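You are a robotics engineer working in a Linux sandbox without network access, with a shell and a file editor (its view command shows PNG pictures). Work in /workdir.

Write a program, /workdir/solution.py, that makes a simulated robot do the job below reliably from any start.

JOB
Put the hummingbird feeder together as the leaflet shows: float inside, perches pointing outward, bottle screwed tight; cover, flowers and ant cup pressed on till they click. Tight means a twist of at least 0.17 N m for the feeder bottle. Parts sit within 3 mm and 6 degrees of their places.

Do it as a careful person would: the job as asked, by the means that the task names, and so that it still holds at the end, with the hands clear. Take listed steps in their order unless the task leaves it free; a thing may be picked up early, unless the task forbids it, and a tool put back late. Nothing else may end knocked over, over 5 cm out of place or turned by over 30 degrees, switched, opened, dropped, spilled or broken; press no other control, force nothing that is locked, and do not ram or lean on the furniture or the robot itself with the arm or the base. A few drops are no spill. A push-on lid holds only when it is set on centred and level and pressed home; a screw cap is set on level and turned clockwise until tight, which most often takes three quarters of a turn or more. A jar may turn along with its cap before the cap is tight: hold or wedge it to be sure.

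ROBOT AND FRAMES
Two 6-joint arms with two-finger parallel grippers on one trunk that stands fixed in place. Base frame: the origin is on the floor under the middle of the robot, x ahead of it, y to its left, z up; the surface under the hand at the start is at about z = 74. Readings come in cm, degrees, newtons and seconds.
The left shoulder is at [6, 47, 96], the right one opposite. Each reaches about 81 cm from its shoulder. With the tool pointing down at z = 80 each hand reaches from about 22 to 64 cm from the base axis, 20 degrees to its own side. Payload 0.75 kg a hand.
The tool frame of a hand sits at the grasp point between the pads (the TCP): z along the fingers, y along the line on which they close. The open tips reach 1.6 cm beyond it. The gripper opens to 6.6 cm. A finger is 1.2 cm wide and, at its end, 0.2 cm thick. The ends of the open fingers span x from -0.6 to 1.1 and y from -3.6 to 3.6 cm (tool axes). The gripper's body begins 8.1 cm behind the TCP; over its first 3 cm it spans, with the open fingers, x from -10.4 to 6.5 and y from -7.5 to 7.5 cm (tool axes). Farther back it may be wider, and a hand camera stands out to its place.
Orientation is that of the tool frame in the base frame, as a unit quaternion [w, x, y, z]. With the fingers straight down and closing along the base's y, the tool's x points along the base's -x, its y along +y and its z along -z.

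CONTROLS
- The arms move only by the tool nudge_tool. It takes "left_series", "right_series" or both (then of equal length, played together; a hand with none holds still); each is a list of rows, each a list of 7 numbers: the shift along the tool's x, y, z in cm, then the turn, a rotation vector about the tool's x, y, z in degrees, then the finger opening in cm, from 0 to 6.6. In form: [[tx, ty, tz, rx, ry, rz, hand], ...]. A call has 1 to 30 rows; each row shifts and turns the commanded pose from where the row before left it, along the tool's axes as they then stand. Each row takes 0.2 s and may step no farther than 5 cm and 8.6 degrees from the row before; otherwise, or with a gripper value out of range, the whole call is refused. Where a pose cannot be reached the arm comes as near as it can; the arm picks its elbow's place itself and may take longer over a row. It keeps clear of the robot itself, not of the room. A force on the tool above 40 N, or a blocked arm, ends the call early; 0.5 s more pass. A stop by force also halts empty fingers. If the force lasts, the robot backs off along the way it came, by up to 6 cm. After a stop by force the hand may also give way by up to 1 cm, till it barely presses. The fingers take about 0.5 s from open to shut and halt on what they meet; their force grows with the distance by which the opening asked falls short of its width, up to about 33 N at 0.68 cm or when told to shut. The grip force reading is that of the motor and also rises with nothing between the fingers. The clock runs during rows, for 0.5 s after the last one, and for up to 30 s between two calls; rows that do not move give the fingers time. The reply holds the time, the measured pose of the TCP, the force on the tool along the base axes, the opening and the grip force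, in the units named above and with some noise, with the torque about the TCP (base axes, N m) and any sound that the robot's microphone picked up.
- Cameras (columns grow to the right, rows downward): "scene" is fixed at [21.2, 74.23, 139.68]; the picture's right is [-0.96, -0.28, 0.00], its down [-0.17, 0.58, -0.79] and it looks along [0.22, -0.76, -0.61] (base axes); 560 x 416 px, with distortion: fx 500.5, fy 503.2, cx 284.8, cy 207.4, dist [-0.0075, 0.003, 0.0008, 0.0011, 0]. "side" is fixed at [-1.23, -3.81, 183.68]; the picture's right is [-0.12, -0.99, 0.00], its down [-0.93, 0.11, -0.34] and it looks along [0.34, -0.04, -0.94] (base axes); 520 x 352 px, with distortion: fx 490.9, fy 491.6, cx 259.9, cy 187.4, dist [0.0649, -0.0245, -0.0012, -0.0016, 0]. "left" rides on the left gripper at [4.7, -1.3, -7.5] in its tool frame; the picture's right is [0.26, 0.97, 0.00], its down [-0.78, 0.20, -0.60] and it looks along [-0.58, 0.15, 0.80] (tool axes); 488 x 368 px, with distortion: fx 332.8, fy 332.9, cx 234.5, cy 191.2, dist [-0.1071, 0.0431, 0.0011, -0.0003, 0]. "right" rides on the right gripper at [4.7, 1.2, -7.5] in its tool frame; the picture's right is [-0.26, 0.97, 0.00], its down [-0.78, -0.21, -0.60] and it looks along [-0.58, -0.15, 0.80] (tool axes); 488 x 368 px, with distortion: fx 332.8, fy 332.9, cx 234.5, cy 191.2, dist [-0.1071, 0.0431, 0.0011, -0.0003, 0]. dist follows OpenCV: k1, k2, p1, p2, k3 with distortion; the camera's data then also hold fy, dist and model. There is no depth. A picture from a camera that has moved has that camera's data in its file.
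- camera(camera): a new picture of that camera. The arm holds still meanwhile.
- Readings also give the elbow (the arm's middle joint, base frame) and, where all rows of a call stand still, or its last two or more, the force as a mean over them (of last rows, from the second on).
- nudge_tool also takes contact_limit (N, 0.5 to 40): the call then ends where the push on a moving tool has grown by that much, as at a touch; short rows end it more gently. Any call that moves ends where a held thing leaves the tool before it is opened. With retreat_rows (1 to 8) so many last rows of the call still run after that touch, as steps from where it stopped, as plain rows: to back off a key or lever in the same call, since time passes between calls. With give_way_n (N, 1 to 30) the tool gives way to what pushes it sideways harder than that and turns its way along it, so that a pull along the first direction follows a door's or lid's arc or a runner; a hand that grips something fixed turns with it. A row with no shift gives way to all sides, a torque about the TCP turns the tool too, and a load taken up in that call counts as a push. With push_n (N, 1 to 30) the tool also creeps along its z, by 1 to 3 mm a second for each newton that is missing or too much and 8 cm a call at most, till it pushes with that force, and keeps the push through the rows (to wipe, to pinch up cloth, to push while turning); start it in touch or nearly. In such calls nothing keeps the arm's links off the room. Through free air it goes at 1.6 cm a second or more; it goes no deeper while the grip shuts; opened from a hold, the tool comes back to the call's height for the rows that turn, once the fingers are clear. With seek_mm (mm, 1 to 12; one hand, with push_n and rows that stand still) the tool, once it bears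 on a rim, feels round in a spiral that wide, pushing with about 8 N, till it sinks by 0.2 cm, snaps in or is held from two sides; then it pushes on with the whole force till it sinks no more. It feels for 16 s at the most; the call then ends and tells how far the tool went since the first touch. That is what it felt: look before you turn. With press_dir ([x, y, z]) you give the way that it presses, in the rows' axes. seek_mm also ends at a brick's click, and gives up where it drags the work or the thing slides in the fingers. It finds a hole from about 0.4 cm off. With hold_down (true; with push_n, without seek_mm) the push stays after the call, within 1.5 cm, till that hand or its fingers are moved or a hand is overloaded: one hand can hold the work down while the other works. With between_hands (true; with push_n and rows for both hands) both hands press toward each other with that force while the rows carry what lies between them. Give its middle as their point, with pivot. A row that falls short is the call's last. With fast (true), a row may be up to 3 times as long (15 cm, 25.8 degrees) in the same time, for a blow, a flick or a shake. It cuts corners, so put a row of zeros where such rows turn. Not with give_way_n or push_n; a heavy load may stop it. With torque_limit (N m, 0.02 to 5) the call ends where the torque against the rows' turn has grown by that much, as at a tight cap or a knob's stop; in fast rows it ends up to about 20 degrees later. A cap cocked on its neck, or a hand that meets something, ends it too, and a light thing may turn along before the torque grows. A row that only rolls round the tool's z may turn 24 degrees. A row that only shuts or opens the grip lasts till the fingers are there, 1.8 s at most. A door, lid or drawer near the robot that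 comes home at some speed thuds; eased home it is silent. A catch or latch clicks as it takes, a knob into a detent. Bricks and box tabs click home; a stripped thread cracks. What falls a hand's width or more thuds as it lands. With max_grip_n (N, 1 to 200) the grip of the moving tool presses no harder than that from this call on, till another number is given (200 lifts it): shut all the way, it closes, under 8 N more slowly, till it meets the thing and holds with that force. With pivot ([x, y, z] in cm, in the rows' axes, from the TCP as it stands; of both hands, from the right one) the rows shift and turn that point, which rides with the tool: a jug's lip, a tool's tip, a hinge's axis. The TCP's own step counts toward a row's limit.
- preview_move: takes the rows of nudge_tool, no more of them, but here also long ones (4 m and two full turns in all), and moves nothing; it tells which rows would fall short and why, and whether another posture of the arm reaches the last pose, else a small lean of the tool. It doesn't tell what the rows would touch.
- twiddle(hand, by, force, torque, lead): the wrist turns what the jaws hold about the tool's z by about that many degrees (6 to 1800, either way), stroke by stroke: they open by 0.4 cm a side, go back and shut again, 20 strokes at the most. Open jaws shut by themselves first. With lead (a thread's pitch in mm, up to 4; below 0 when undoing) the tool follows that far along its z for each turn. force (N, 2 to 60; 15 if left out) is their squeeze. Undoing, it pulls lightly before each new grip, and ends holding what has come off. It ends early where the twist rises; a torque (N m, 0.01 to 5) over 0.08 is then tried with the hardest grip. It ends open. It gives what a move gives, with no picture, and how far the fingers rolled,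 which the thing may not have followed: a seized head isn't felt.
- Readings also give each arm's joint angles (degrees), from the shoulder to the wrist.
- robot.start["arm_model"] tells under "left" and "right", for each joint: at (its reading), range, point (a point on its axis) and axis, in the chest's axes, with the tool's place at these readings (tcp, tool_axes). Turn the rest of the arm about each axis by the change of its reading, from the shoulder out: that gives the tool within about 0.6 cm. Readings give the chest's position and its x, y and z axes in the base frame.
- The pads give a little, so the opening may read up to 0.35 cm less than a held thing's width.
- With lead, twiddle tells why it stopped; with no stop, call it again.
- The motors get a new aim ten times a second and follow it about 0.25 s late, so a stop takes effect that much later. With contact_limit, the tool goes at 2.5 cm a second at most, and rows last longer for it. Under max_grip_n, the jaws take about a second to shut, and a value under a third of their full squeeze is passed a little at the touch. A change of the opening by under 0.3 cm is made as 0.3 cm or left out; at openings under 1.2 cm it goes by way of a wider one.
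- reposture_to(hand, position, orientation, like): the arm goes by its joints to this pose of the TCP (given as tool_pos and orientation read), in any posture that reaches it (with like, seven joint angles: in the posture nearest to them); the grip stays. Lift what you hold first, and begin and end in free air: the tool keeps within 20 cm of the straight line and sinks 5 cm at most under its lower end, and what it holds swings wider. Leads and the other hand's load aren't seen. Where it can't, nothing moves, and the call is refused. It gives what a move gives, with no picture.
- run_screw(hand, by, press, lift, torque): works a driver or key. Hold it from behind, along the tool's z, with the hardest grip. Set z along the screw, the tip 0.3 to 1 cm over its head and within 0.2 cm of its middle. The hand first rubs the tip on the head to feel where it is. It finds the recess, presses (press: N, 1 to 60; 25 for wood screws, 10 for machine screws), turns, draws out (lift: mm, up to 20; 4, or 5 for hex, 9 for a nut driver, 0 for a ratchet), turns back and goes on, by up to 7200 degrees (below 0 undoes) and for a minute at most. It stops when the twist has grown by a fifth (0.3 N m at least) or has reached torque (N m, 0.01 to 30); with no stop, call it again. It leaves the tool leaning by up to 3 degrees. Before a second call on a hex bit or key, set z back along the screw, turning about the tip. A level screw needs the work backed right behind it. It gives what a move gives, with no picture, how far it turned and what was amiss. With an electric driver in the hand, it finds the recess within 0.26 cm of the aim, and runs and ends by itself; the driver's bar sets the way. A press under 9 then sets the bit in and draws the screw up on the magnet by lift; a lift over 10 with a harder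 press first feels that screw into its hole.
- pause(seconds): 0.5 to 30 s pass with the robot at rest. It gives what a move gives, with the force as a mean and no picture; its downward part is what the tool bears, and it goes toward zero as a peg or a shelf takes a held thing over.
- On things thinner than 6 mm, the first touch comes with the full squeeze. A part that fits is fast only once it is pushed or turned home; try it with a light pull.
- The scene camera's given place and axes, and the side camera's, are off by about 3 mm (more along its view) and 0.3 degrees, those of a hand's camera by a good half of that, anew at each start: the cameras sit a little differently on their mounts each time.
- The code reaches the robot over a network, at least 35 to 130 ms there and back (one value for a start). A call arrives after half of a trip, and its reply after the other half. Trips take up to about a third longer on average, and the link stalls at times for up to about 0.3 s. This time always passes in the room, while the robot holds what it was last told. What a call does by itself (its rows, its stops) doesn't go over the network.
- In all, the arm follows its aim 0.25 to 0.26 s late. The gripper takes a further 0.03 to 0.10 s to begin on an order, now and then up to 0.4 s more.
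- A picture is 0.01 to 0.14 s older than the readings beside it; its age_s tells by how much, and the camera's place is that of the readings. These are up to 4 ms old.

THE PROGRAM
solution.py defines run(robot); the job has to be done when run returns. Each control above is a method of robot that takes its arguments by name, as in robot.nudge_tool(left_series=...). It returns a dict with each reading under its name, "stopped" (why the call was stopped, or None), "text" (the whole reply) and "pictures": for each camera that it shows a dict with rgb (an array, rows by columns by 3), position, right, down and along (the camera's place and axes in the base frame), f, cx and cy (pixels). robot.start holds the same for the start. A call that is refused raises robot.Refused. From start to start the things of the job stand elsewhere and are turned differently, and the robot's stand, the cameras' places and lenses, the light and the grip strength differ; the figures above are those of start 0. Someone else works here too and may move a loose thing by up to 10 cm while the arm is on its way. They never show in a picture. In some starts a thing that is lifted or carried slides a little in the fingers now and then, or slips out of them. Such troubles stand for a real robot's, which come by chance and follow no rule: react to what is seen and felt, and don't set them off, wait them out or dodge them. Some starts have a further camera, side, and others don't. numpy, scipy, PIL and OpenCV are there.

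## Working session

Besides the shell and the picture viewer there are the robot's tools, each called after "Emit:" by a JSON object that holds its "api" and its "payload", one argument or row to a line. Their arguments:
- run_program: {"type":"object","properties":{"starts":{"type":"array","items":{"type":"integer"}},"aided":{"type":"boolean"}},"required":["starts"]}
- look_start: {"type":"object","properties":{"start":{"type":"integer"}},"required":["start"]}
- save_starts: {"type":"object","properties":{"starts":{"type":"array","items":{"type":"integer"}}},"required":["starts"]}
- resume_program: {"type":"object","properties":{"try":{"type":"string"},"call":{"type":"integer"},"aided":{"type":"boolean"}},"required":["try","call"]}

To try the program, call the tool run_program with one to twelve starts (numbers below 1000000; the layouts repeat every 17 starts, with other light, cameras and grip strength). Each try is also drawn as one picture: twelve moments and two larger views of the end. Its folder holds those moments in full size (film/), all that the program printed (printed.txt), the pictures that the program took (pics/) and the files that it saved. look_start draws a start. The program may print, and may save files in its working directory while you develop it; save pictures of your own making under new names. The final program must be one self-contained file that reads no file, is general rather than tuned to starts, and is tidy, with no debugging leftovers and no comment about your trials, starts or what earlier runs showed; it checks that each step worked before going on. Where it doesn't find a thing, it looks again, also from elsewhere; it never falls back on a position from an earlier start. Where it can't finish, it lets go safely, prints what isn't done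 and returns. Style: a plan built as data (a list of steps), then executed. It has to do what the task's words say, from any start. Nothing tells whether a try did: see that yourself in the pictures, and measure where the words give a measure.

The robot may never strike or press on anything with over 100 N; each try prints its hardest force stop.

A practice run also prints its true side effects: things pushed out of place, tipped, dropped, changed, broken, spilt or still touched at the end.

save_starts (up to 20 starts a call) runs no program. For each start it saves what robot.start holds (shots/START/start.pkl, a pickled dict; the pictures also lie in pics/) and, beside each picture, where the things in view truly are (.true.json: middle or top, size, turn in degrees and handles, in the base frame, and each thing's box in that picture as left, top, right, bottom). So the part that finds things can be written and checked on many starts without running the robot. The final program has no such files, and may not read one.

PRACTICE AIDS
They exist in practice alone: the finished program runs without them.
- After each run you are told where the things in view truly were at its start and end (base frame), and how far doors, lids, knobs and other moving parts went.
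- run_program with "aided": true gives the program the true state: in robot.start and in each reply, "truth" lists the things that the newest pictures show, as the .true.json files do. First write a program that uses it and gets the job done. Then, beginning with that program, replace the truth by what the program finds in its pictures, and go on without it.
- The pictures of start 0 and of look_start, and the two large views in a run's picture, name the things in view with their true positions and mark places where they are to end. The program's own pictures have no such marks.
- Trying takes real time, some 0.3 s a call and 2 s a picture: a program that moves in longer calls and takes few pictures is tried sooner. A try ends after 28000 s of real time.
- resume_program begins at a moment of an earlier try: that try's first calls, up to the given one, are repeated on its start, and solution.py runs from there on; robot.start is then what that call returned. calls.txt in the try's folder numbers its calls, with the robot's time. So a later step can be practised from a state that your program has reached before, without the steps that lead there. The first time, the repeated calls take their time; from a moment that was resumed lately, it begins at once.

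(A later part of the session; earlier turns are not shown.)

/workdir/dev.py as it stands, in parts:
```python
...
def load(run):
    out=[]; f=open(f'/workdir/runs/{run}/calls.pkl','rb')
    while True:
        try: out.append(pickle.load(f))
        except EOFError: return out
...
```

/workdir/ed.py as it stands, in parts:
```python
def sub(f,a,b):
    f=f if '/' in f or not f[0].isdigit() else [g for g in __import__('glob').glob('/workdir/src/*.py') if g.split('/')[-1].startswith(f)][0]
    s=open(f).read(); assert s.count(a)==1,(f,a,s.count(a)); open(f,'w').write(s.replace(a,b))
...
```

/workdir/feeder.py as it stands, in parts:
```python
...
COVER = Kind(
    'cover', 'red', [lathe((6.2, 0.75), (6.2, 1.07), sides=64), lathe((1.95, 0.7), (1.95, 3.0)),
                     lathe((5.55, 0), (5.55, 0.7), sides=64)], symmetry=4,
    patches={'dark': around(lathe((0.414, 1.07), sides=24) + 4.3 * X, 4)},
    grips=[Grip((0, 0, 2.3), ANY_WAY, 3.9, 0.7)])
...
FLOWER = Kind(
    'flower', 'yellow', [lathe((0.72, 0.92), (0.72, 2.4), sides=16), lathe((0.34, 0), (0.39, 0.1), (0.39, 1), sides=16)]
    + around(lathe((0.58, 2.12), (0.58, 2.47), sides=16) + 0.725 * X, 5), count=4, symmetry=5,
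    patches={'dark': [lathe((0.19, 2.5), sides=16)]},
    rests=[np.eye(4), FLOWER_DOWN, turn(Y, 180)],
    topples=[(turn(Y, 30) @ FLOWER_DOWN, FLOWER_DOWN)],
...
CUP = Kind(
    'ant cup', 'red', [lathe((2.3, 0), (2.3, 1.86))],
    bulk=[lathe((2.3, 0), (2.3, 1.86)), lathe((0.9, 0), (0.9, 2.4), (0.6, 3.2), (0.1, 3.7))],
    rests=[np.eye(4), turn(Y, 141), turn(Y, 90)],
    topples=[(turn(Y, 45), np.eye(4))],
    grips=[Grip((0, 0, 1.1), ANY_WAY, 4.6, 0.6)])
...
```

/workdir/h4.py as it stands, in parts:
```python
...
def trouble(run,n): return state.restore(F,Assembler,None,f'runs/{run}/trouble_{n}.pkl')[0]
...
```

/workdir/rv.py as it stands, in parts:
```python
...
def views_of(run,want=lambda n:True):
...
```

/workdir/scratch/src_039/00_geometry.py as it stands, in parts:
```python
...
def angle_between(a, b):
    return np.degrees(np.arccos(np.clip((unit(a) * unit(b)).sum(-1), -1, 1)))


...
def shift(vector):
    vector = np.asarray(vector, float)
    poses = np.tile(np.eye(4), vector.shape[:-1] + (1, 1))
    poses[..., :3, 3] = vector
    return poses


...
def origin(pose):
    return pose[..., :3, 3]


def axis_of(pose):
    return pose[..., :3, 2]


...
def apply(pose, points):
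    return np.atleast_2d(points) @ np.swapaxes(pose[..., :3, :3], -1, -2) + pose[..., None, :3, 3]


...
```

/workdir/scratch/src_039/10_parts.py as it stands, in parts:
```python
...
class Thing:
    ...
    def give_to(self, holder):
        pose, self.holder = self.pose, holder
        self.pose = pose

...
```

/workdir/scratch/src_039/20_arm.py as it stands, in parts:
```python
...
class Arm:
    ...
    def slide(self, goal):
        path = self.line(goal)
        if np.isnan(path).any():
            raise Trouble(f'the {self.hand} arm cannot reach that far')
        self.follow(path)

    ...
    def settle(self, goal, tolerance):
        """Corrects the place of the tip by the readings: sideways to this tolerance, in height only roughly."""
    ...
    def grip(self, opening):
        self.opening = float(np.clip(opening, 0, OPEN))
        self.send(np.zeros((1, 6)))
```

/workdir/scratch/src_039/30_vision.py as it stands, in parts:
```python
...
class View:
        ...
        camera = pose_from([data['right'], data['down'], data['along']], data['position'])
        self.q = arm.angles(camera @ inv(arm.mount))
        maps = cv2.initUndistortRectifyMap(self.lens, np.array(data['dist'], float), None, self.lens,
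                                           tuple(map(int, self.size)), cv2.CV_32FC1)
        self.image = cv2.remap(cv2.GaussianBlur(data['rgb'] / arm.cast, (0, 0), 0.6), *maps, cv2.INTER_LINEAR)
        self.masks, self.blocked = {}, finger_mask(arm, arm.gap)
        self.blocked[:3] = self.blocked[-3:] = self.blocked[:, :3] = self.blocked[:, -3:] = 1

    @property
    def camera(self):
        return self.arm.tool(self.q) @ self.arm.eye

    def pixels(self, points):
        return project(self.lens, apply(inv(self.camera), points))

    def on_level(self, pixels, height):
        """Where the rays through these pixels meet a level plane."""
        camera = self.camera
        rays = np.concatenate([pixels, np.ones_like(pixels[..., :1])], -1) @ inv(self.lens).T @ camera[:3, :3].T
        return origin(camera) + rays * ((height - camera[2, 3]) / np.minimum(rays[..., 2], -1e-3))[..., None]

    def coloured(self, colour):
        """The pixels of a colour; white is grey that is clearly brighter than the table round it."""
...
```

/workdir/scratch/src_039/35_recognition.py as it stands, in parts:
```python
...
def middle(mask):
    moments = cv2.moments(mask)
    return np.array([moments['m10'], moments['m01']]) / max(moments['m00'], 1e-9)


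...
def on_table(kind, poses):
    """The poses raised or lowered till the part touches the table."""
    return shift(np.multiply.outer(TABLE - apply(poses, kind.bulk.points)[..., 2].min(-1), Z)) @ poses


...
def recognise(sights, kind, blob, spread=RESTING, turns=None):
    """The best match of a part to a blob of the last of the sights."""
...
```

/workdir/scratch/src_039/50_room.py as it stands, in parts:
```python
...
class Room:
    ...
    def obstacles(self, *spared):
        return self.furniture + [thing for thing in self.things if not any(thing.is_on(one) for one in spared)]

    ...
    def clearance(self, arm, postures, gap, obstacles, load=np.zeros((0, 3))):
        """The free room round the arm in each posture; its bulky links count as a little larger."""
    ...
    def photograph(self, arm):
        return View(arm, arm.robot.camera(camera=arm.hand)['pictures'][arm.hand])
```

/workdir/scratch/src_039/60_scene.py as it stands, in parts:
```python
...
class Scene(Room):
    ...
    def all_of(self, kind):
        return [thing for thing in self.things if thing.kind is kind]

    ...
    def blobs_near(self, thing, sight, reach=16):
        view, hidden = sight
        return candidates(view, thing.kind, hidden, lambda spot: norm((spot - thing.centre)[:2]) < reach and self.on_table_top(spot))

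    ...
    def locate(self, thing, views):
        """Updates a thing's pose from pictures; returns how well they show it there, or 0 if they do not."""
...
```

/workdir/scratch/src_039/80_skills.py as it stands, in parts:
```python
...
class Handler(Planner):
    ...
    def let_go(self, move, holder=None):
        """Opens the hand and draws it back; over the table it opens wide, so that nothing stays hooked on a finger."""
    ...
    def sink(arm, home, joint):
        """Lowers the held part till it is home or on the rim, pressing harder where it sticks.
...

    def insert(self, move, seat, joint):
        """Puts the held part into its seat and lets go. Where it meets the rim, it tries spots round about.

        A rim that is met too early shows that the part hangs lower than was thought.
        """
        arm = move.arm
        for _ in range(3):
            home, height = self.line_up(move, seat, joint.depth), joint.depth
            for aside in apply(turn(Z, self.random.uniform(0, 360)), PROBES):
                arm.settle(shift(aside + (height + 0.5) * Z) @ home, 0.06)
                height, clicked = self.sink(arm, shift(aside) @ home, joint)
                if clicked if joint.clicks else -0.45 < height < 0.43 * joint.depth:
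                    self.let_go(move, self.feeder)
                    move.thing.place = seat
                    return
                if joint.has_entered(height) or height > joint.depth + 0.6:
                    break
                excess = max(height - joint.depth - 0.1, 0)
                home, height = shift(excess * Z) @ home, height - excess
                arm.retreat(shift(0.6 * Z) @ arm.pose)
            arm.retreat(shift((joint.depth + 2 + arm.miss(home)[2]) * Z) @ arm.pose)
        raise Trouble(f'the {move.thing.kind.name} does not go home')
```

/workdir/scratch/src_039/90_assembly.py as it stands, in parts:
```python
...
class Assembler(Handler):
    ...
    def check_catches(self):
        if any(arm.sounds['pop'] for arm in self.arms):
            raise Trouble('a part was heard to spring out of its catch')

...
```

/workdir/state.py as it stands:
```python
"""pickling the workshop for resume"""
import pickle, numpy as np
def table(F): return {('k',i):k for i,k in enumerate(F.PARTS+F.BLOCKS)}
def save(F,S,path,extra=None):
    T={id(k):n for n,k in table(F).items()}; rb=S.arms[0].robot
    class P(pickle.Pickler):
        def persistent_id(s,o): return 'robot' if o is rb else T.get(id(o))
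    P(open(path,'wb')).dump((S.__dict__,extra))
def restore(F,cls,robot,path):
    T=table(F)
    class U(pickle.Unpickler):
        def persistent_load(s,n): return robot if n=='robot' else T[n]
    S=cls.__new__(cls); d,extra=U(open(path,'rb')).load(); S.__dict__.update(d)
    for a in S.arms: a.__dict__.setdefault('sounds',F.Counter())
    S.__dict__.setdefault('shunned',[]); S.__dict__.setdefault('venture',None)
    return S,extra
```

```bash
cd /workdir && cp scratch/dev_solution.py solution.py && python - <<'E'
from ed import *
sub('20',"""    @property
    def eye(self):""","""    @property
    def catches(self):
        \"\"\"How many catches have been heard to take under this hand, less those that sprang open.\"\"\"
        return self.sounds['snap'] - self.sounds['pop']

    @property
    def eye(self):""")
sub('80',"""                arm.settle(shift(aside + (height + 0.5) * Z) @ home, 0.06)
                height, clicked = self.sink(arm, shift(aside) @ home, joint)
                if clicked if joint.clicks else -0.45 < height < 0.43 * joint.depth:
                    self.let_go(move, self.feeder)
                    move.thing.place = seat
                    return
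""","""                arm.settle(shift(aside + (height + 0.5) * Z) @ home, 0.06)
                catches = arm.catches
                height, clicked = self.sink(arm, shift(aside) @ home, joint)
                if clicked if joint.clicks else -0.45 < height < 0.43 * joint.depth:
                    self.let_go(move, self.feeder)
                    move.thing.place = seat
                    for _ in range(2):
                        if joint.clicks and arm.catches <= catches:
                            self.press_again(move, joint)
                    return
""")
sub('80',"""    def insert(self, move, seat, joint):""","""    def press_again(self, move, joint):
        \"\"\"Grips a part that has sprung out of its catch afresh, so that it is not held askew, and presses it home.\"\"\"
        arm, thing = move.arm, move.thing
        grasp = shift(0.2 * Z) @ thing.pose @ move.grasp
        self.locate(self.feeder, [self.photograph(arm)])
        arm.slide(grasp)
        arm.settle(grasp, 0.1)
        try:
            arm.grip(0)
            self.sink(arm, arm.pose, joint)
        finally:
            self.let_go(move, self.feeder)

    def insert(self, move, seat, joint):""")
sub('80',"""        grasp = shift(0.2 * Z) @ thing.pose @ move.grasp
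        self.locate(self.feeder, [self.photograph(arm)])
""","""        self.locate(self.feeder, [self.photograph(arm)])
        grasp = shift(0.2 * Z) @ thing.pose @ move.grasp
""")
sub('90',"""        if any(arm.sounds['pop'] for arm in self.arms):
""","""        if sum(arm.catches for arm in self.arms) < COVER.count + FLOWER.count + CUP.count:
""")
E
./build.sh; cat h4.py; cat src/30_vision.py; for r in runs/039_*; do python - <<E
from dev import *
import collections
print('$r',collections.Counter((c[1],c[3].get('heard')) for c in load('$r'[5:]) if c[3].get('heard')))
E
done
```

```text
2209 feeder.py
from rv import *
import time
def trouble(run,n): return state.restore(F,Assembler,None,f'runs/{run}/trouble_{n}.pkl')[0]
def goals_for(S,joint):
    return Goals.of(joint,np.concatenate(S.empty_seats(joint)))
tl=lambda T:round(angle_between(axis_of(T),-Z))
def desc(m): return '%.1f '%m.cost+(f'{m.arm.hand} w{m.grip.width} tilts {tl(m.thing.pose@m.grasp)},{tl(m.goal@m.grasp)} to {origin(m.goal)} up {m.goal[2,:3]}' if m.arm else '')
def at(run,n): return state.restore(F,Assembler,None,f'runs/{run}/state_{n}.pkl')[0]
# ---------------------------------------------------------------- pictures

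CONTRASTS = {'red': [(1, -0.6, -0.4)], 'pink': [(1, -0.6, -0.4), (0, 0, 0.4)], 'green': [(-0.8, 0.7, -0.2)],
             'yellow': [(0.5, 0.5, -1)], 'tan': [(1, 0, -1)], 'white': [(1 / 3,) * 3], 'dark': [(-1 / 3,) * 3]}
RESTING = np.array([1.5, 1.5, 0.03, 0.2, 0.2, 15])
KNOWN = np.array([1.5, 1.5, 0.08, 1, 1, 15])
LOOSE = np.array([1.5, 1.5, 1.5, 8, 8, 15])
LEVEL = np.array([0.4, 0.4, 0.08, 0.15, 0.15, 2])
SEATED = np.array([0.06, 0.06, 0.06, 1, 1, 2])
HELD = np.array([0.1, 0.1, 0.1, 1.5, 1.5, 2])
SLID = np.array([0.4, 0.1, 0.4, 2, 6, 2])


def has_colour(pixels, colour):
    red, green, blue = np.moveaxis(pixels, -1, 0)
    level = np.maximum(np.maximum(red, green), blue) + 12
    warm, cool = (red - green) / level, (green - blue) / level
    if colour == 'red':
        return (warm > 0.3) & (cool < 0.15)
    if colour == 'pink':
        return (warm > 0.06) & (warm < 0.5) & (cool < 0.06) | (level > 250)
    if colour == 'green':
        return (cool - warm > 0.2) & (warm < -0.08) & (cool > 0.03)
    if colour == 'yellow':
        return (warm > 0) & (warm < 0.42) & (cool > 0.36)
    if colour == 'tan':
        return (warm > 0) & (warm + cool > 0.2) & (cool > 0.1) & (cool < 0.42)
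    return (np.abs(warm) < 0.13) & (np.abs(cool) < 0.13) & (np.abs(warm + cool) < 0.22)


def sample(image, spots):
    spots = spots.astype(np.float32)
    return cv2.remap(image, spots[..., 0], spots[..., 1], cv2.INTER_LINEAR, borderMode=cv2.BORDER_REPLICATE)


def project(lens, points):
    """Pixels of points given in the camera's frame."""
    return points[..., :2] / np.maximum(points[..., 2:], 0.5) * lens[[0, 1], [0, 1]] + lens[:2, 2]


def silhouette(lens, size, pose, solids):
    """The pixels covered by solids that have this pose in the camera's frame."""
    mask = np.zeros(size[::-1], np.uint8)
    for solid in solids:
        corners = np.clip(project(lens, apply(pose, solid)), -4000, 4000)
        cv2.fillConvexPoly(mask, cv2.convexHull(np.int32(np.round(corners * 16))), 1, shift=4)
    return mask


def grown(mask, pixels):
    return cv2.dilate(mask, cv2.getStructuringElement(cv2.MORPH_ELLIPSE, (2 * pixels + 1,) * 2))


def finger_mask(arm, gap):
    fingers = [np.vstack([finger(gap, side, z) for z in (PAD[2], -4.5, -6.2)]) for side in (-1, 1)]
    bumps = [box((0, 2.6), side * (gap / 2 + np.array([0, 2.2])), (-6.2, -4.4)) for side in (-1, 1)]
    return grown(silhouette(arm.lens, arm.picture_size, inv(arm.eye), fingers + bumps), 5)


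class View:
    """A picture of a hand camera, freed of distortion and colour cast."""

    def __init__(self, arm, data):
        self.arm, self.lens, self.size = arm, arm.lens, arm.picture_size
        camera = pose_from([data['right'], data['down'], data['along']], data['position'])
        self.q = arm.angles(camera @ inv(arm.mount))
        maps = cv2.initUndistortRectifyMap(self.lens, np.array(data['dist'], float), None, self.lens,
                                           tuple(map(int, self.size)), cv2.CV_32FC1)
        self.image = cv2.remap(cv2.GaussianBlur(data['rgb'] / arm.cast, (0, 0), 0.6), *maps, cv2.INTER_LINEAR)
        self.masks, self.blocked = {}, finger_mask(arm, arm.gap)
        self.blocked[:3] = self.blocked[-3:] = self.blocked[:, :3] = self.blocked[:, -3:] = 1

    @property
    def camera(self):
        return self.arm.tool(self.q) @ self.arm.eye

    def pixels(self, points):
        return project(self.lens, apply(inv(self.camera), points))

    def on_level(self, pixels, height):
        """Where the rays through these pixels meet a level plane."""
        camera = self.camera
        rays = np.concatenate([pixels, np.ones_like(pixels[..., :1])], -1) @ inv(self.lens).T @ camera[:3, :3].T
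        return origin(camera) + rays * ((height - camera[2, 3]) / np.minimum(rays[..., 2], -1e-3))[..., None]

    def coloured(self, colour):
        """The pixels of a colour; white is grey that is clearly brighter than the table round it."""
        if colour not in self.masks:
            mask = has_colour(self.image, colour)
            if colour == 'white':
                light = self.image.mean(2)
                table = np.where(mask & (self.blocked == 0), light, np.nan)[::4, ::4]
                table = np.uint8(np.nan_to_num(table, nan=np.nanmedian(np.r_[table.ravel(), 60])).clip(0, 255))
                span = int(np.clip(1.1 * self.lens[0, 0] / (self.camera[2, 3] - TABLE), 8, 60))
                mask &= light > 1.25 * cv2.resize(cv2.medianBlur(table, 2 * span + 1), light.shape[::-1])
            self.masks[colour] = cv2.morphologyEx(np.uint8(mask), cv2.MORPH_OPEN, np.ones((3, 3), np.uint8))
        return self.masks[colour]

    def covered(self, pose, solids):
        return silhouette(self.lens, self.size, inv(self.camera) @ pose, solids)

    def hiding(self, things, margin=3):
        """The pixels taken up by the fingers and these things."""
        mask = np.zeros_like(self.blocked)
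        for thing in things:
            mask |= self.covered(thing.pose, thing.kind.bulk.solids)
        return grown(mask, margin) | self.blocked

    def outline(self, pose, solids):
        """Points along the outline of the solids, in the camera's frame, with their outward normals in the picture."""
        pose, points, normals = inv(self.camera) @ pose, [], []
        for solid in solids:
            corners = apply(pose, solid)
            pixels = project(self.lens, corners)
            order = cv2.convexHull(pixels.astype(np.float32), returnPoints=False).ravel()
            order = np.r_[order, order[0]]
            sides = np.diff(pixels[order], axis=0)
            lengths = np.r_[0, np.cumsum(norm(sides))]
            marks = np.arange(1, lengths[-1], max(2.5, lengths[-1] / 400))
            points.append(np.transpose([np.interp(marks, lengths, values) for values in corners[order].T]))
            normals.append(unit(sides[:, ::-1] * [1, -1])[np.searchsorted(lengths, marks) - 1])
        points, normals = np.vstack(points), np.vstack(normals)
        if not len(points):
            return points, normals
        beyond = (project(self.lens, points) + 2 * normals)[:, None]
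        keep = sample(silhouette(self.lens, self.size, pose, solids), beyond)[:, 0] == 0
        return points[keep], normals[keep]

    def edges(self, pixels, normals, colour, reach):
        """How far outward from each pixel the colour ends, and whether such an edge is there."""
        steps = np.arange(-reach - 3, reach + 3.1, 0.5)
        strip = sample(self.image, pixels[:, None] + normals[:, None] * steps[:, None])
        level = strip @ np.float32(CONTRASTS[colour]).T
        drop = (level[:, 4:-8] - level[:, 8:-4]).max(-1)
        if colour == 'dark':
            drop *= level[:, 2:-10, 0] > 0.65 * level[:, 10:-2, 0]
        elif colour != 'white':
            inside = has_colour(strip, colour)
            shaded = inside | (strip.max(-1) < 12)
            drop *= (shaded[:, 2:-10] | shaded[:, 4:-8]) & ~(inside[:, 10:-2] & inside[:, 12:])
        steps = steps[6:-6]
        best = np.clip((drop * np.exp(-0.5 * (steps / reach) ** 2)).argmax(1), 1, len(steps) - 2)
        rows = np.arange(len(best))
        before, at, after = (norm(level[rows, best + k + 5] - level[rows, best + k + 7]) for k in (-1, 0, 1))
        fine = np.clip(0.5 * (before - after) / np.minimum(before - 2 * at + after, -1e-6), -1.5, 1.5)
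        return steps[best] + 0.5 * fine, drop[rows, best] > 3

    def misfit(self, kind, pose, hidden, reach):
        """The picture's edges against a model: how they move with its pose, their offsets and which were found."""
        camera, result = self.camera, [np.zeros((0, 8))]
        for colour, solids in ((kind.colour, kind.solids), *kind.patches.items()):
            points, normals = self.outline(pose, solids)
            if not len(points) or colour == 'dark' and axis_of(pose) @ unit(origin(camera) - origin(pose)) < 0.3:
                continue
            pixels = project(self.lens, points)
            offsets, found = self.edges(pixels, normals, colour, reach)
            free = sample(hidden, np.stack([pixels, pixels + normals * (offsets * found)[:, None]], 1)).max(1) == 0
            slope = np.c_[normals, -(normals * points[:, :2]).sum(1) / points[:, 2]] * self.lens[0, 0] / points[:, 2:]
            slope = slope @ camera[:3, :3].T
            lever = np.radians(np.cross(apply(camera, points) - origin(pose), slope))
            result.append(np.c_[slope, lever, offsets, found][free])
        return np.vstack(result)


@dataclass
class Match:
    """A fitted pose, how firmly the edges fix it, and the share and number of edge points that agree."""
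    pose: np.ndarray
    firmness: np.ndarray
    share: float
    points: int
    score: float = 0.0


def fit(sights, kind, pose, spread, reaches=(8, 5, 3, 2, 2), axes=np.eye(3), worth=np.inf):
    """Fits a model to the edges in (view, hidden pixels) pairs.

    `spread` tells how far it may stray along and about the `axes`; the edges count as `worth` points at the most.
    """
    start, both = pose, np.kron(np.eye(2), axes)
    prior = both @ np.diag(1 / np.square(spread)) @ both.T
    for reach in reaches:
        rows = np.vstack([view.misfit(kind, pose, hidden, reach) for view, hidden in sights])
        slopes, offsets, found, step = rows[:, :6], rows[:, 6], rows[:, 7], np.zeros(6)
        for _ in range(4):
            weights = found / (1 + ((offsets - slopes @ step) / max(reach / 3, 0.6)) ** 2) / max(reach / 3, 1) ** 2
            weights *= min(1, worth / (found.sum() + 1))
            firmness = (slopes.T * weights) @ slopes
            step = np.linalg.solve(firmness + prior, (slopes.T * weights) @ offsets - prior @ twist_to(start, pose))
        pose = twisted(pose, step)
    agree = int((found * (np.abs(offsets - slopes @ step) < 1.2)).sum())
    return Match(pose, firmness, agree / max(len(rows), 1), agree)


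def remove_cast(arm, views):
    """Balances a camera's colours so that the table in front of the robot is grey."""
    spots = grid(np.arange(32, 48), np.arange(-40, 50), [TABLE])[:, None]
    pixels = np.vstack([sample(view.image, view.pixels(spots))[sample(view.blocked, view.pixels(spots)) == 0]
                        for view in views]) + 1
    cast = np.median(pixels / pixels.mean(1, keepdims=True), axis=0)
    arm.cast = arm.cast * cast
    for view in views:
        view.image /= cast
runs/039_start162 Counter()
runs/039_start163 Counter({('nudge_tool', 'snap'): 6})
runs/039_start164 Counter({('nudge_tool', 'snap'): 6, ('nudge_tool', 'pop'): 1})
runs/039_start165 Counter({('nudge_tool', 'snap'): 6})
runs/039_start167 Counter({('nudge_tool', 'snap'): 6})
runs/039_start168 Counter({('nudge_tool', 'snap'): 6})
runs/039_start169 Counter({('nudge_tool', 'snap'): 6})
runs/039_start170 Counter({('nudge_tool', 'snap'): 6})
runs/039_start171 Counter({('nudge_tool', 'snap'): 6})
runs/039_start172 Counter({('nudge_tool', 'snap'): 6})
runs/039_start173 Counter({('nudge_tool', 'snap'): 6})
runs/039_start174 Counter({('nudge_tool', 'snap'): 6})
```

```bash
cd /workdir && cat rv.py | head -30; cat > m2.py <<'E'
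from h4 import *
run='039_start162'; S=trouble(run,86); V,_=views_of(run,lambda n:n in (90,92,97,99,101))
f=S.all_of(FLOAT)[0]; f.give_to(None); f.pose=on_table(FLOAT,f.pose); f.lost=True; print(f.centre,S.feeder.centre)
tr=[t for c in load(run) if c[0]==90 for t in c[3]['truth'] if 'float' in t['name']][0]; print(tr)
ims=[]
for n,v in V.items():
    sight=S.sight(v,f); bl=S.blobs_near(f,sight)
    print(n,[(b.sum(),v.on_level(middle(b),75).round(1)) for b in bl])
    im=np.uint8(v.image.clip(0,255)); im[v.coloured('white')>0]=(0,0,255)
    for b in bl: im[b>0]=(0,255,0)
    im[sight[1]>0]//=2; ims.append(im)
cv2.imwrite('view/a.png',np.hstack(ims[:4])[...,::-1])
for views in ([V[90]],[V[90],V[92]],[V[92],V[97]],[V[97],V[101]]):
    sights=[S.sight(v,f) for v in views]
    for b in S.blobs_near(f,sights[-1]):
        m=recognise(sights,FLOAT,b,RESTING); o=recognise(sights,FLOAT,b,LOOSE,ANY_TURN)
        print(len(views),b.sum(),*('%.2f %s tilt %.0f |'%(x.score,apply(x.pose,FLOAT.looks.centre)[0],angle_between(axis_of(x.pose),Z)) for x in (m,o) if x.pose is not None))
E
python m2.py
```

```text
"""views of a run made with exp.full: views_of(run, calls) -> Views with the run's calibration"""
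from data import *
import state
def views_of(run,want=lambda n:True):
    ns=sorted(int(f.split('_')[-1][:-4]) for f in glob.glob(f'runs/{run}/state_*.pkl')); S,_=state.restore(F,Assembler,None,f'runs/{run}/state_{[n for n in ns if n>0][0]}.pkl')
    arms={a.hand:a for a in S.arms}; files=sorted(f for f in glob.glob(f'runs/{run}/pics/*.png') if not os.path.basename(f).startswith('000')); i=0; out={}
    files.sort(key=lambda f:int(os.path.basename(f).split('_')[0]))
    for n,name,k,q,tag in load(run):
        if name=='camera':
            h=k['camera']; f=files[i]; i+=1
            if want(n):
                import copy; a=copy.copy(arms[h]); v=View(a,dict(q['pictures'][h],rgb=cv2.imread(f)[...,::-1])); v.n=n; out[n]=v
        elif 'left_tool_pos' in q:
            for a in arms.values(): a.read(q)
    return out,S
def logged(run,pattern):
    import re
    return sorted({int(l[1:].split()[0]) for l in open(f'runs/{run}/log.txt') if re.search(pattern,l) and l[0]=='['})
[38.23 16.25 74.98] [40.06 20.19 75.32]
{'name': 'feeder float', 'centre': [42.2, 19.7, 76.2], 'size': [4.2, 4.0, 1.8], 'yaw': -68.0, 'tilt': 29, 'foot_top_z': [74.0, 78.3]}
90 [(np.uint64(1388), array([33.9, 28.7, 75. ])), (np.uint64(992), array([41.4, 20.5, 75. ])), (np.uint64(383), array([43.5, 20.5, 75. ]))]
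92 [(np.uint64(706), array([31. ,  4.9, 75. ])), (np.uint64(811), array([22.5, 17. , 75. ])), (np.uint64(286), array([41.2, 20.1, 75. ])), (np.uint64(78), array([43.1, 20. , 75. ])), (np.uint64(492), array([27.7, 22.8, 75. ]))]
97 [(np.uint64(55), array([31.4,  5. , 75. ])), (np.uint64(175), array([41.5, 20.3, 75. ]))]
99 [(np.uint64(429), array([42.8, 19.8, 75. ])), (np.uint64(107), array([43.4, 26.9, 75. ]))]
101 [(np.uint64(514), array([41.8, 20. , 75. ])), (np.uint64(876), array([33. ,  7.8, 75. ]))]
1 1388 0.43 [33.05 28.75 75.15] tilt 133 | 0.49 [33.66 28.94 75.06] tilt 108 |
1 992 0.31 [40.79 20.67 75.15] tilt 133 | 0.51 [41.26 20.21 75.21] tilt 153 |
1 383
2 706 0.36 [31.1   4.08 74.9 ] tilt 180 | 0.46 [29.79  7.78 82.73] tilt 86 |
2 811 0.49 [23.29 17.36 75.15] tilt 133 | 0.61 [23.76 17.84 81.35] tilt 103 |
2 286 0.33 [40.68 20.14 75.15] tilt 133 | 0.39 [40.72 20.18 74.83] tilt 128 |
2 78
2 492 0.39 [27.27 22.77 75.15] tilt 133 | 0.36 [27.65 21.19 80.76] tilt 71 |
2 55
2 175
2 514 0.29 [41.59 20.16 75.15] tilt 133 | 0.65 [42.1  20.09 76.18] tilt 28 |
2 876
```

View /workdir/view/a.png

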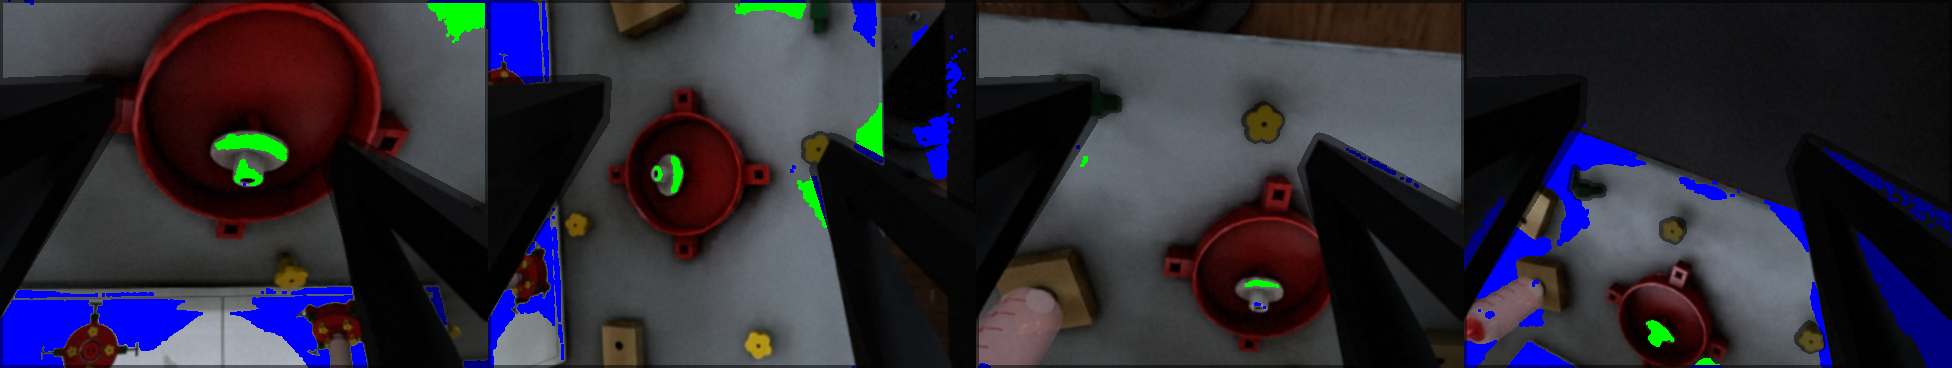

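```bash
cd /workdir && python cl.py 039_start162 147 154 | cut -c1-260; cat src/50_room.py; python - <<'E'
from h4 import *
run='039_start162'
for n in (153,154):
    S=trouble(run,n); a=S.arms[1]; print(a.q,a.aim,origin(a.pose),axis_of(a.pose),S.clearance(a,a.q[None],a.gap,S.obstacles(a)))
L=load(run)
for c in L[-2:]:
    print(c[0],np.array(c[2]['right_series']).round(1)[:,:6].tolist()); print(c[3]['text'][:900])
E
```

```text
147 cam
148 r 18 p [ 27.01 -42.77  80.34] ax [-15.6 -31.3] q [ 30  20 131 -22  64 -20] g 2.81 F [-0.2, 0.5, 0.3] T [-0.05, 0.08, -0.04]  
149 cam
150 r 1 p [ 26.95 -42.81  80.24] ax [-16.  -31.4] q [ 30  20 131 -22  64 -20] g 6.61 F [-0.5, -0.4, 0.1] T [-0.05, 0.04, 0.0]  
151 r 2 p [ 26.64 -44.18  81.72] ax [ -8.  -34.7] q [ 32  14 137 -30  62 -14] g 6.61 F [1.1, 0.3, -0.8] T [-0.06, 0.03, -0.07]  
152 cam
153 r 16 p [ 11.17 -50.75  99.4 ] ax [-24.6  -8.6] q [ -3 -42 142 -10 106 -39] g 6.61 F [0.8, 0.1, 0.7] T [-0.04, -0.1, -0.01]  
154 r 15 p [ 11.15 -50.75  99.39] ax [-24.7  -8.7] q [ -3 -42 142 -10 106 -39] g 6.61 F [1.0, 1.0, 0.5] T [-0.03, -0.08, 0.03]  
# ---------------------------------------------------------------- the room and moving through it

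class Room:
    """Everything the hands can run into, and safe ways between those things."""

    def __init__(self, robot):
        self.arms = [Arm(robot, 'left'), Arm(robot, 'right')]
        self.things = []
        self.furniture = [fixture('table', (-50, 150), (-150, 150), (0, TABLE)),
                          fixture('platform', (-30, 18.5), (-64, 64), (0, 83.6))]
        self.random = np.random.default_rng(0)

    def load(self, arm):
        return [thing for thing in self.things if thing.is_on(arm)]

    def obstacles(self, *spared):
        return self.furniture + [thing for thing in self.things if not any(thing.is_on(one) for one in spared)]

    def load_points(self, root):
        """Points on a thing, or a hand's load, with all that is fixed to it, in the root's frame."""
        points = [apply(inv(root.pose) @ thing.pose, thing.kind.bulk.points[::1 + len(thing.kind.bulk.points) // 120])
                  for thing in self.things if thing.is_on(root)]
        return np.vstack([np.zeros((0, 3))] + points)

    @staticmethod
    def room_for(points, obstacles):
        """The least distance from each set of points to the obstacles."""
        return np.min([obstacle.distance(points).min(-1, initial=99) for obstacle in obstacles], 0)

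    def clearance(self, arm, postures, gap, obstacles, load=np.zeros((0, 3))):
        """The free room round the arm in each posture; its bulky links count as a little larger."""
        frames = arm.chain(postures + arm.error[:6])
        forearm = np.moveaxis(np.linspace(origin(frames[2]), origin(frames[3]), 8), 0, -2)
        tips = apply(frames[-1], np.vstack([finger_points(round(gap, 1)), load]))
        return np.minimum(self.room_for(tips, obstacles),
                          np.minimum(self.room_for(apply(frames[-1], HAND_BODY), obstacles) - 0.6,
                                     self.room_for(forearm, obstacles) - 5))

    def route(self, arm, start, goal, room=1.3):
        """Postures that lead to the goal: up and toward the shoulder, across as low as is safe, and down again."""
        obstacles, load = self.obstacles(arm), self.load_points(arm)
        ends = np.array([start, goal])
        margin = min(room, *self.clearance(arm, ends, arm.gap, obstacles, load) - 0.15)
        tools = arm.tool(ends)
        inward = unit((arm.shoulder - origin(tools)) * [1, 1, 0])

        def free(a, b, margin):
            postures = np.linspace(a, b, int(np.abs(a - b) @ [0.7, 0.7, 0.6, 0.3, 0.3, 0.15]) + 2)
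            return all(self.clearance(arm, part, arm.gap, obstacles, load).min() > margin
                       for part in (postures[2::4], postures) if len(part))

        @cache
        def via(end, rise, back):
            height = max(origin(tools)[:, 2].min() + rise - tools[end, 2, 3], 0)
            posture = arm.solve(shift(height * Z + back * inward[end]) @ tools[end]) if height or back else ends[end]
            return posture if not np.isnan(posture).any() and free(ends[end], posture, margin) else None

        if norm(np.diff(origin(tools), axis=0))[0] < 8 and free(*ends, margin):
            return [goal]
        ways = grid((0, 1.5, 3, 5, 8, 12, 17, 23, 30), (0, 3, 8, 16), (0, 3, 8, 16))
        for wanted in (room, margin):
            for rise, out, back in ways[np.argsort(ways @ [1, 0.6, 0.6], kind='stable')]:
                first, second = via(0, rise, out), via(1, rise, back)
                if first is not None and second is not None and free(first, second, wanted):
                    return [first, first, second, second, goal]
        return []

    def way_out(self, arm, start):
        """Small steps that lead from a posture in a tight spot to ever more room."""
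        obstacles, load, path = self.obstacles(arm), self.load_points(arm), [start]
        for _ in range(10):
            steps = arm.solve(twisted(arm.tool(path[-1]), self.random.normal(0, 1, (100, 6)) * [1.2, 1.2, 1.2, 3, 3, 3]))
            steps = np.vstack([path[-1], steps[np.isfinite(steps[:, 0])]])
            room = self.clearance(arm, np.linspace(path[-1], steps, 4), arm.gap, obstacles, load)
            if room[0, 0] > 4:
                break
            path.append(steps[np.where(room.min(0) > room[0] - 0.1, room[-1], -np.inf).argmax()])
        return path

    def detour(self, arm, goal):
        """A route that first leaves the tight spots at its ends; if need be by way of the arm's rest, or with less room."""
        out, back = self.way_out(arm, arm.q), self.way_out(arm, goal)[::-1]
        for room, stops in itertools.product((1.3, 0.5), ([out[-1], back[0]], [out[-1], arm.rest, back[0]])):
            legs = [self.route(arm, start, end, room) for start, end in zip(stops, stops[1:])]
            if all(legs):
                return out[1:] + sum(legs, []) + back[1:]
        raise Trouble(f'the {arm.hand} arm has no free way')

    def go(self, arm, goal, tries=3):
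        """Moves an arm to a posture; if it only stalls under its own weight, it sets off again."""
        path = self.route(arm, arm.q, goal) or self.detour(arm, goal)
        try:
            arm.follow(path)
        except Trouble:
            if tries == 1 or 'blocked' not in str(arm.reply['stopped']) or norm(arm.force) > 12:
                raise
            self.go(arm, goal, tries - 1)

    def open_if_free(self, arm, gap, *spared):
        """Opens the fingers this far if there is room for them."""
        if arm.gap < gap - 0.4 and self.clearance(arm, arm.q[None], gap, self.obstacles(*spared))[0] > 0.15:
            arm.grip(gap)

    def park(self, arm):
        if norm(arm.q - arm.rest) > 6:
            self.go(arm, arm.rest)

    def use(self, arm):
        """Gets the other arm out of the way."""
        self.park(next(other for other in self.arms if other is not arm))

    def best_view(self, arm, tools, points, cost):
        """The free posture, for one of these poses, that is cheapest and shows most of the points."""
        postures, hidden = arm.solve(tools), finger_mask(arm, arm.gap)
        for thing in self.load(arm):
            hidden |= silhouette(arm.lens, arm.picture_size, inv(arm.pose @ arm.eye) @ thing.pose, thing.kind.bulk.solids)
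        hidden[:8] = hidden[-8:] = hidden[:, :8] = hidden[:, -8:] = 1
        cost = cost(postures) + 12 * sample(hidden, project(arm.lens, apply(inv(tools @ arm.eye), points))).mean(1)
        obstacles, load = self.obstacles(arm), self.load_points(arm)
        for chunk in np.array_split(np.argsort(cost)[:min(np.isfinite(cost).sum(), 600)], 30):
            free = chunk[self.clearance(arm, postures[chunk], arm.gap, obstacles, load) > 1.5]
            if len(free):
                return postures[free[0]]
        raise Trouble(f'the {arm.hand} arm has nowhere to look from')

    def viewpoint(self, arm, points, distances, unlike=(), slant=45, past=()):
        """A posture from which the camera sees the points, `past` some tall things, other than the given postures."""
        count = 4000
        tools = rot(self.random.normal(0, 18, (count, 3)) * [1, 1, 0]) @ turn(Z, self.random.uniform(0, 360, count)) @ DOWN
        spots = np.c_[self.random.uniform(0.15, 0.85, (count, 2)) * arm.picture_size, np.ones(count)]
        rays = unit(np.einsum('nij,nj->ni', (tools @ arm.eye)[:, :3, :3], spots @ inv(arm.lens).T))
        places = points.mean(0) - rays * self.random.uniform(*distances, (count, 1))

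        def cost(postures):
            novelty = norm((postures[:, None] - np.reshape(unlike, (-1, 6))) * [1, 1.5, 1.5, 1, 1, 0.5]).min(1, initial=90)
            sight_lines = points.mean(0) - rays[:, None] * np.arange(2, 20, 2)[:, None]
            blocked = sum(5 * (thing.distance(sight_lines).min(1) < 1.5) for thing in past)
            return blocked + np.maximum(angle_between(rays, -Z) - slant, 0) / 5 + norm(postures - arm.q) / 120 - novelty / 25

        return self.best_view(arm, shift(places - origin(tools @ arm.eye)) @ tools, points, cost)

    def side_step(self, arm, pose, points):
        """A posture close to this pose of the tool, and hardly turned from it, from which the camera sees the points."""
        steps = self.random.normal(0, 1, (3000, 6)) * [4, 4, 4, 4, 4, 4] * self.random.uniform(0.2, 2, (3000, 1))
        return self.best_view(arm, twisted(pose, steps), points, lambda postures: norm(postures - arm.solve(pose)) / 7)

    def photograph(self, arm):
        return View(arm, arm.robot.camera(camera=arm.hand)['pictures'][arm.hand])
[ -3.11 -42.4  141.98 -10.35 105.48 -38.74] [ -3.11 -42.7  141.63 -10.35 105.48 -38.74] [ 11.51 -50.25  99.03] [-0.41 -0.12 -0.9 ] [5.08]
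[ -2.91 -42.39 142.03 -10.41 105.52 -38.54] [ -2.91 -42.69 141.68 -10.41 105.52 -38.54] [ 11.48 -50.25  99.02] [-0.41 -0.13 -0.9 ] [5.07]
153 [[1.5, -0.8, -2.5, 0.5, 0.2, 0.3], [1.8, -0.5, -2.5, 0.1, 0.1, 0.3], [2.0, -0.2, -2.4, -0.2, -0.1, 0.2], [2.2, 0.1, -2.3, -0.5, -0.3, 0.0], [0.0, 0.0, 0.0, -0.0, -0.0, 0.0], [3.3, 1.0, 0.6, -5.4, -0.8, 4.4], [3.0, 1.2, 0.6, -5.3, -1.2, 4.2], [2.7, 1.4, 0.6, -5.2, -1.6, 4.0], [2.4, 1.6, 0.7, -5.0, -1.9, 3.8], [2.1, 1.7, 0.8, -4.7, -2.2, 3.5], [1.7, 1.8, 0.8, -4.4, -2.6, 3.3], [1.4, 1.9, 0.9, -4.1, -2.9, 3.1], [-0.0, 0.0, 0.0, -0.0, 0.0, -0.0], [-1.0, -2.2, -1.2, 0.2, -0.2, 0.1], [-0.9, -2.5, -0.9, 0.2, -0.1, -0.0], [-0.8, -2.7, -0.6, 0.1, 0.0, -0.2]]
clock: 293.4
left_tool_pos: [30.24, 54.89, 101.47]
left_orientation: [0.017, -0.028, 0.999, -0.003]
left_force: [0.4, -0.2, 0.4]
left_ft_torque: [-0.01, 0.0, -0.01]
left_finger_gap: 6.61
left_grasp_force: 0.2
left_joint angles: [-18.8, -20.1, 0.0, 119.3, 0.9, 79.1, -15.8]
left_elbow: [1.51, 45.5, 126.2]
right_tool_pos: [11.17, -50.75, 99.4]
right_orientation: [-0.234, -0.293, 0.927, -0.007]
right_force: [0.8, 0.1, 0.7]
right_ft_torque: [-0.04, -0.1, -0.01]
right_finger_gap: 6.61
right_grasp_force: 0.1
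right_joint angles: [-2.9, -42.3, 0.0, 141.9, -10.4, 105.5, -38.6]
right_elbow: [-9.8, -46.2, 122.2]
right hand out of reach, approached as far as the arm can: row 12 (row 12: the arm would meet the robot's body; short by 2.0 cm and 5.0 degrees)
right joints allow a turn about the tool's z of: [90.0, 0.0]
chest position: [0.01, -0.01, 96.0]
chest axes: [[1.0, 0.0, 0.0], [0.0, 1.0, 0.0], [0.
154 [[0.1, 2.2, 0.3, 0.2, -0.6, 0.5], [0.5, 1.9, 0.5, 0.0, -0.3, 0.2], [0.9, 1.6, 0.7, 0.0, 0.2, -0.1], [1.2, 1.2, 0.9, 0.1, 0.6, -0.4], [0.0, 0.0, 0.0, -0.0, -0.0, 0.0], [-2.5, -0.8, -1.3, 0.8, 1.0, -1.9], [-2.7, -1.1, -0.9, 0.8, 1.1, -2.2], [-2.9, -1.4, -0.5, 0.8, 1.1, -2.5], [-2.9, -1.6, -0.1, 0.8, 1.2, -2.8], [-2.9, -1.8, 0.4, 0.7, 1.3, -3.0], [-2.9, -2.0, 0.9, 0.6, 1.3, -3.3], [-2.7, -2.1, 1.4, 0.4, 1.2, -3.6], [-2.6, -2.1, 2.0, 0.3, 1.2, -3.9], [0.0, 0.0, -0.0, 0.0, 0.0, 0.0], [0.0, 0.0, -0.0, 0.0, 0.0, 0.0]]
clock: 294.4
left_tool_pos: [30.23, 54.89, 101.47]
left_orientation: [0.017, -0.028, 0.999, -0.003]
left_force: [0.5, 0.5, -0.6]
left_ft_torque: [-0.01, 0.01, 0.02]
left_finger_gap: 6.61
left_grasp_force: 0.0
left_joint angles: [-18.8, -20.1, 0.0, 119.3, 0.9, 79.1, -15.8]
left_elbow: [1.51, 45.5, 126.2]
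right_tool_pos: [11.15, -50.75, 99.39]
right_orientation: [-0.235, -0.293, 0.927, -0.008]
right_force: [1.0, 1.0, 0.5]
right_ft_torque: [-0.03, -0.08, 0.03]
right_finger_gap: 6.61
right_grasp_force: 0.1
right_joint angles: [-2.9, -42.3, 0.0, 142.0, -10.4, 105.5, -38.6]
right_elbow: [-9.8, -46.2, 122.2]
right hand out of reach, approached as far as the arm can: row 1 (row 1: the arm would meet the robot's body; short by 2.2 cm and 1.0 degrees)
right joints allow a turn about the tool's z of: [90.0, 0.0]
chest position: [0.01, -0.01, 96.0]
chest axes: [[1.0, 0.0, 0.0], [0.0, 1.0, 0.0], [0.0
```

```bash
cd /workdir && cat > m3.py <<'E'
from data import *
import collections
for d in sorted(glob.glob('runs/03[0-9]_start*')):
    if not os.path.exists(d+'/calls.pkl'): continue
    lo=(99,)
    for n,name,k,q,tag in load(d[5:]):
        for a,b in q.items():
            if 'out of reach' in a:
                h=a.split()[0]; print(d[5:],n,h,q[h+'_tool_pos'],np.round(q[h+'_joint angles']),b[:110])
E
python m3.py; sed -n 100,145p src/00_geometry.py
```

```text
030_start37 346 left [20.35, 12.4, 79.69] [  66.   23.    0.  114.    3.   44. -115.] row 2 (row 2: the arm would meet the robot's body; short by 0.4 cm and 0.0 degrees)
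030_start37 411 left [21.37, 12.63, 79.37] [ 61.  26.   0. 110.  12.  50.  53.] row 1 (row 1: the arm would meet the robot's body; short by 0.3 cm and 0.0 degrees)
030_start37 499 left [21.27, 12.49, 78.86] [ 61.  27.   0. 109.  12.  50.  54.] row 1 (row 1: the arm would meet the robot's body; short by 0.4 cm and 1.0 degrees)
030_start37 533 left [21.36, 12.49, 79.06] [ 61.  26.   0. 110.  12.  50.  54.] row 1 (row 1: the arm would meet the robot's body; short by 0.3 cm and 0.0 degrees)
035_start117 230 left [26.55, 33.82, 86.45] [ 58. -14.   0. 157. -62.  36. -94.] row 19 (row 19: the arm would meet the robot's body; short by 0.9 cm and 5.0 degrees)
037_start148 754 right [41.07, 1.48, 89.92] [ 47.  72.   0.   1.  22. 105.  72.] row 3 (row 3: joint 2, 3 at its end (1 is at the shoulder); short by 2.1 cm and 3.0 degrees)
037_start148 756 right [40.99, 1.39, 89.09] [ 47.  72.   0.   2.  22. 104.  72.] row 3 (row 3: joint 2, 3 at its end (1 is at the shoulder); short by 2.1 cm and 3.0 degrees)
039_start162 153 right [11.17, -50.75, 99.4] [ -3. -42.   0. 142. -10. 106. -39.] row 12 (row 12: the arm would meet the robot's body; short by 2.0 cm and 5.0 degrees)
039_start162 154 right [11.15, -50.75, 99.39] [ -3. -42.   0. 142. -10. 106. -39.] row 1 (row 1: the arm would meet the robot's body; short by 2.2 cm and 1.0 degrees)


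def box(xs, ys, zs):
    return grid(xs, ys, zs)


def bevelled(xs, ys, zs, bevel):
    limits = np.array([xs, ys, zs], float)
    return np.vstack([box(*limits + np.outer(1 - axis, [bevel, -bevel])) for axis in np.eye(3)])


def lathe(*profile, sides=32):
    """Corner points of a round solid with this profile of (radius, height)."""
    around = np.linspace(0, 2 * np.pi, sides, endpoint=False)
    return np.vstack([np.c_[r * np.cos(around), r * np.sin(around), np.full(sides, z)] for r, z in profile])


def about_z(count):
    return turn(Z, np.arange(count) * 360 / count)


def around(solid, count):
    return list(apply(about_z(count), solid))


FACES = np.vstack([unit(lathe((1, -1), (1, 0), (1, 1), sides=16)), Z, -Z])


class Shape:
    """A union of convex solids, each given by its corner points."""

    def __init__(self, solids):
        self.solids = solids
        self.points = np.vstack(solids)
        self.support = np.array([(solid @ FACES.T).max(0) for solid in solids])
        self.low, self.high = self.points.min(0), self.points.max(0)
        self.centre = (self.low + self.high) / 2
        self.radius = norm(self.points - self.centre).max()

    def distance(self, points):
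        """Signed distance of the points; beyond a few cm only a lower bound."""
        distance = np.maximum(points - self.high, self.low - points).max(-1)
        near = distance < 7
        heights = points[near] @ FACES.T
        distance[near] = np.min([(heights - support).max(-1) for support in self.support], 0)
        return distance
```

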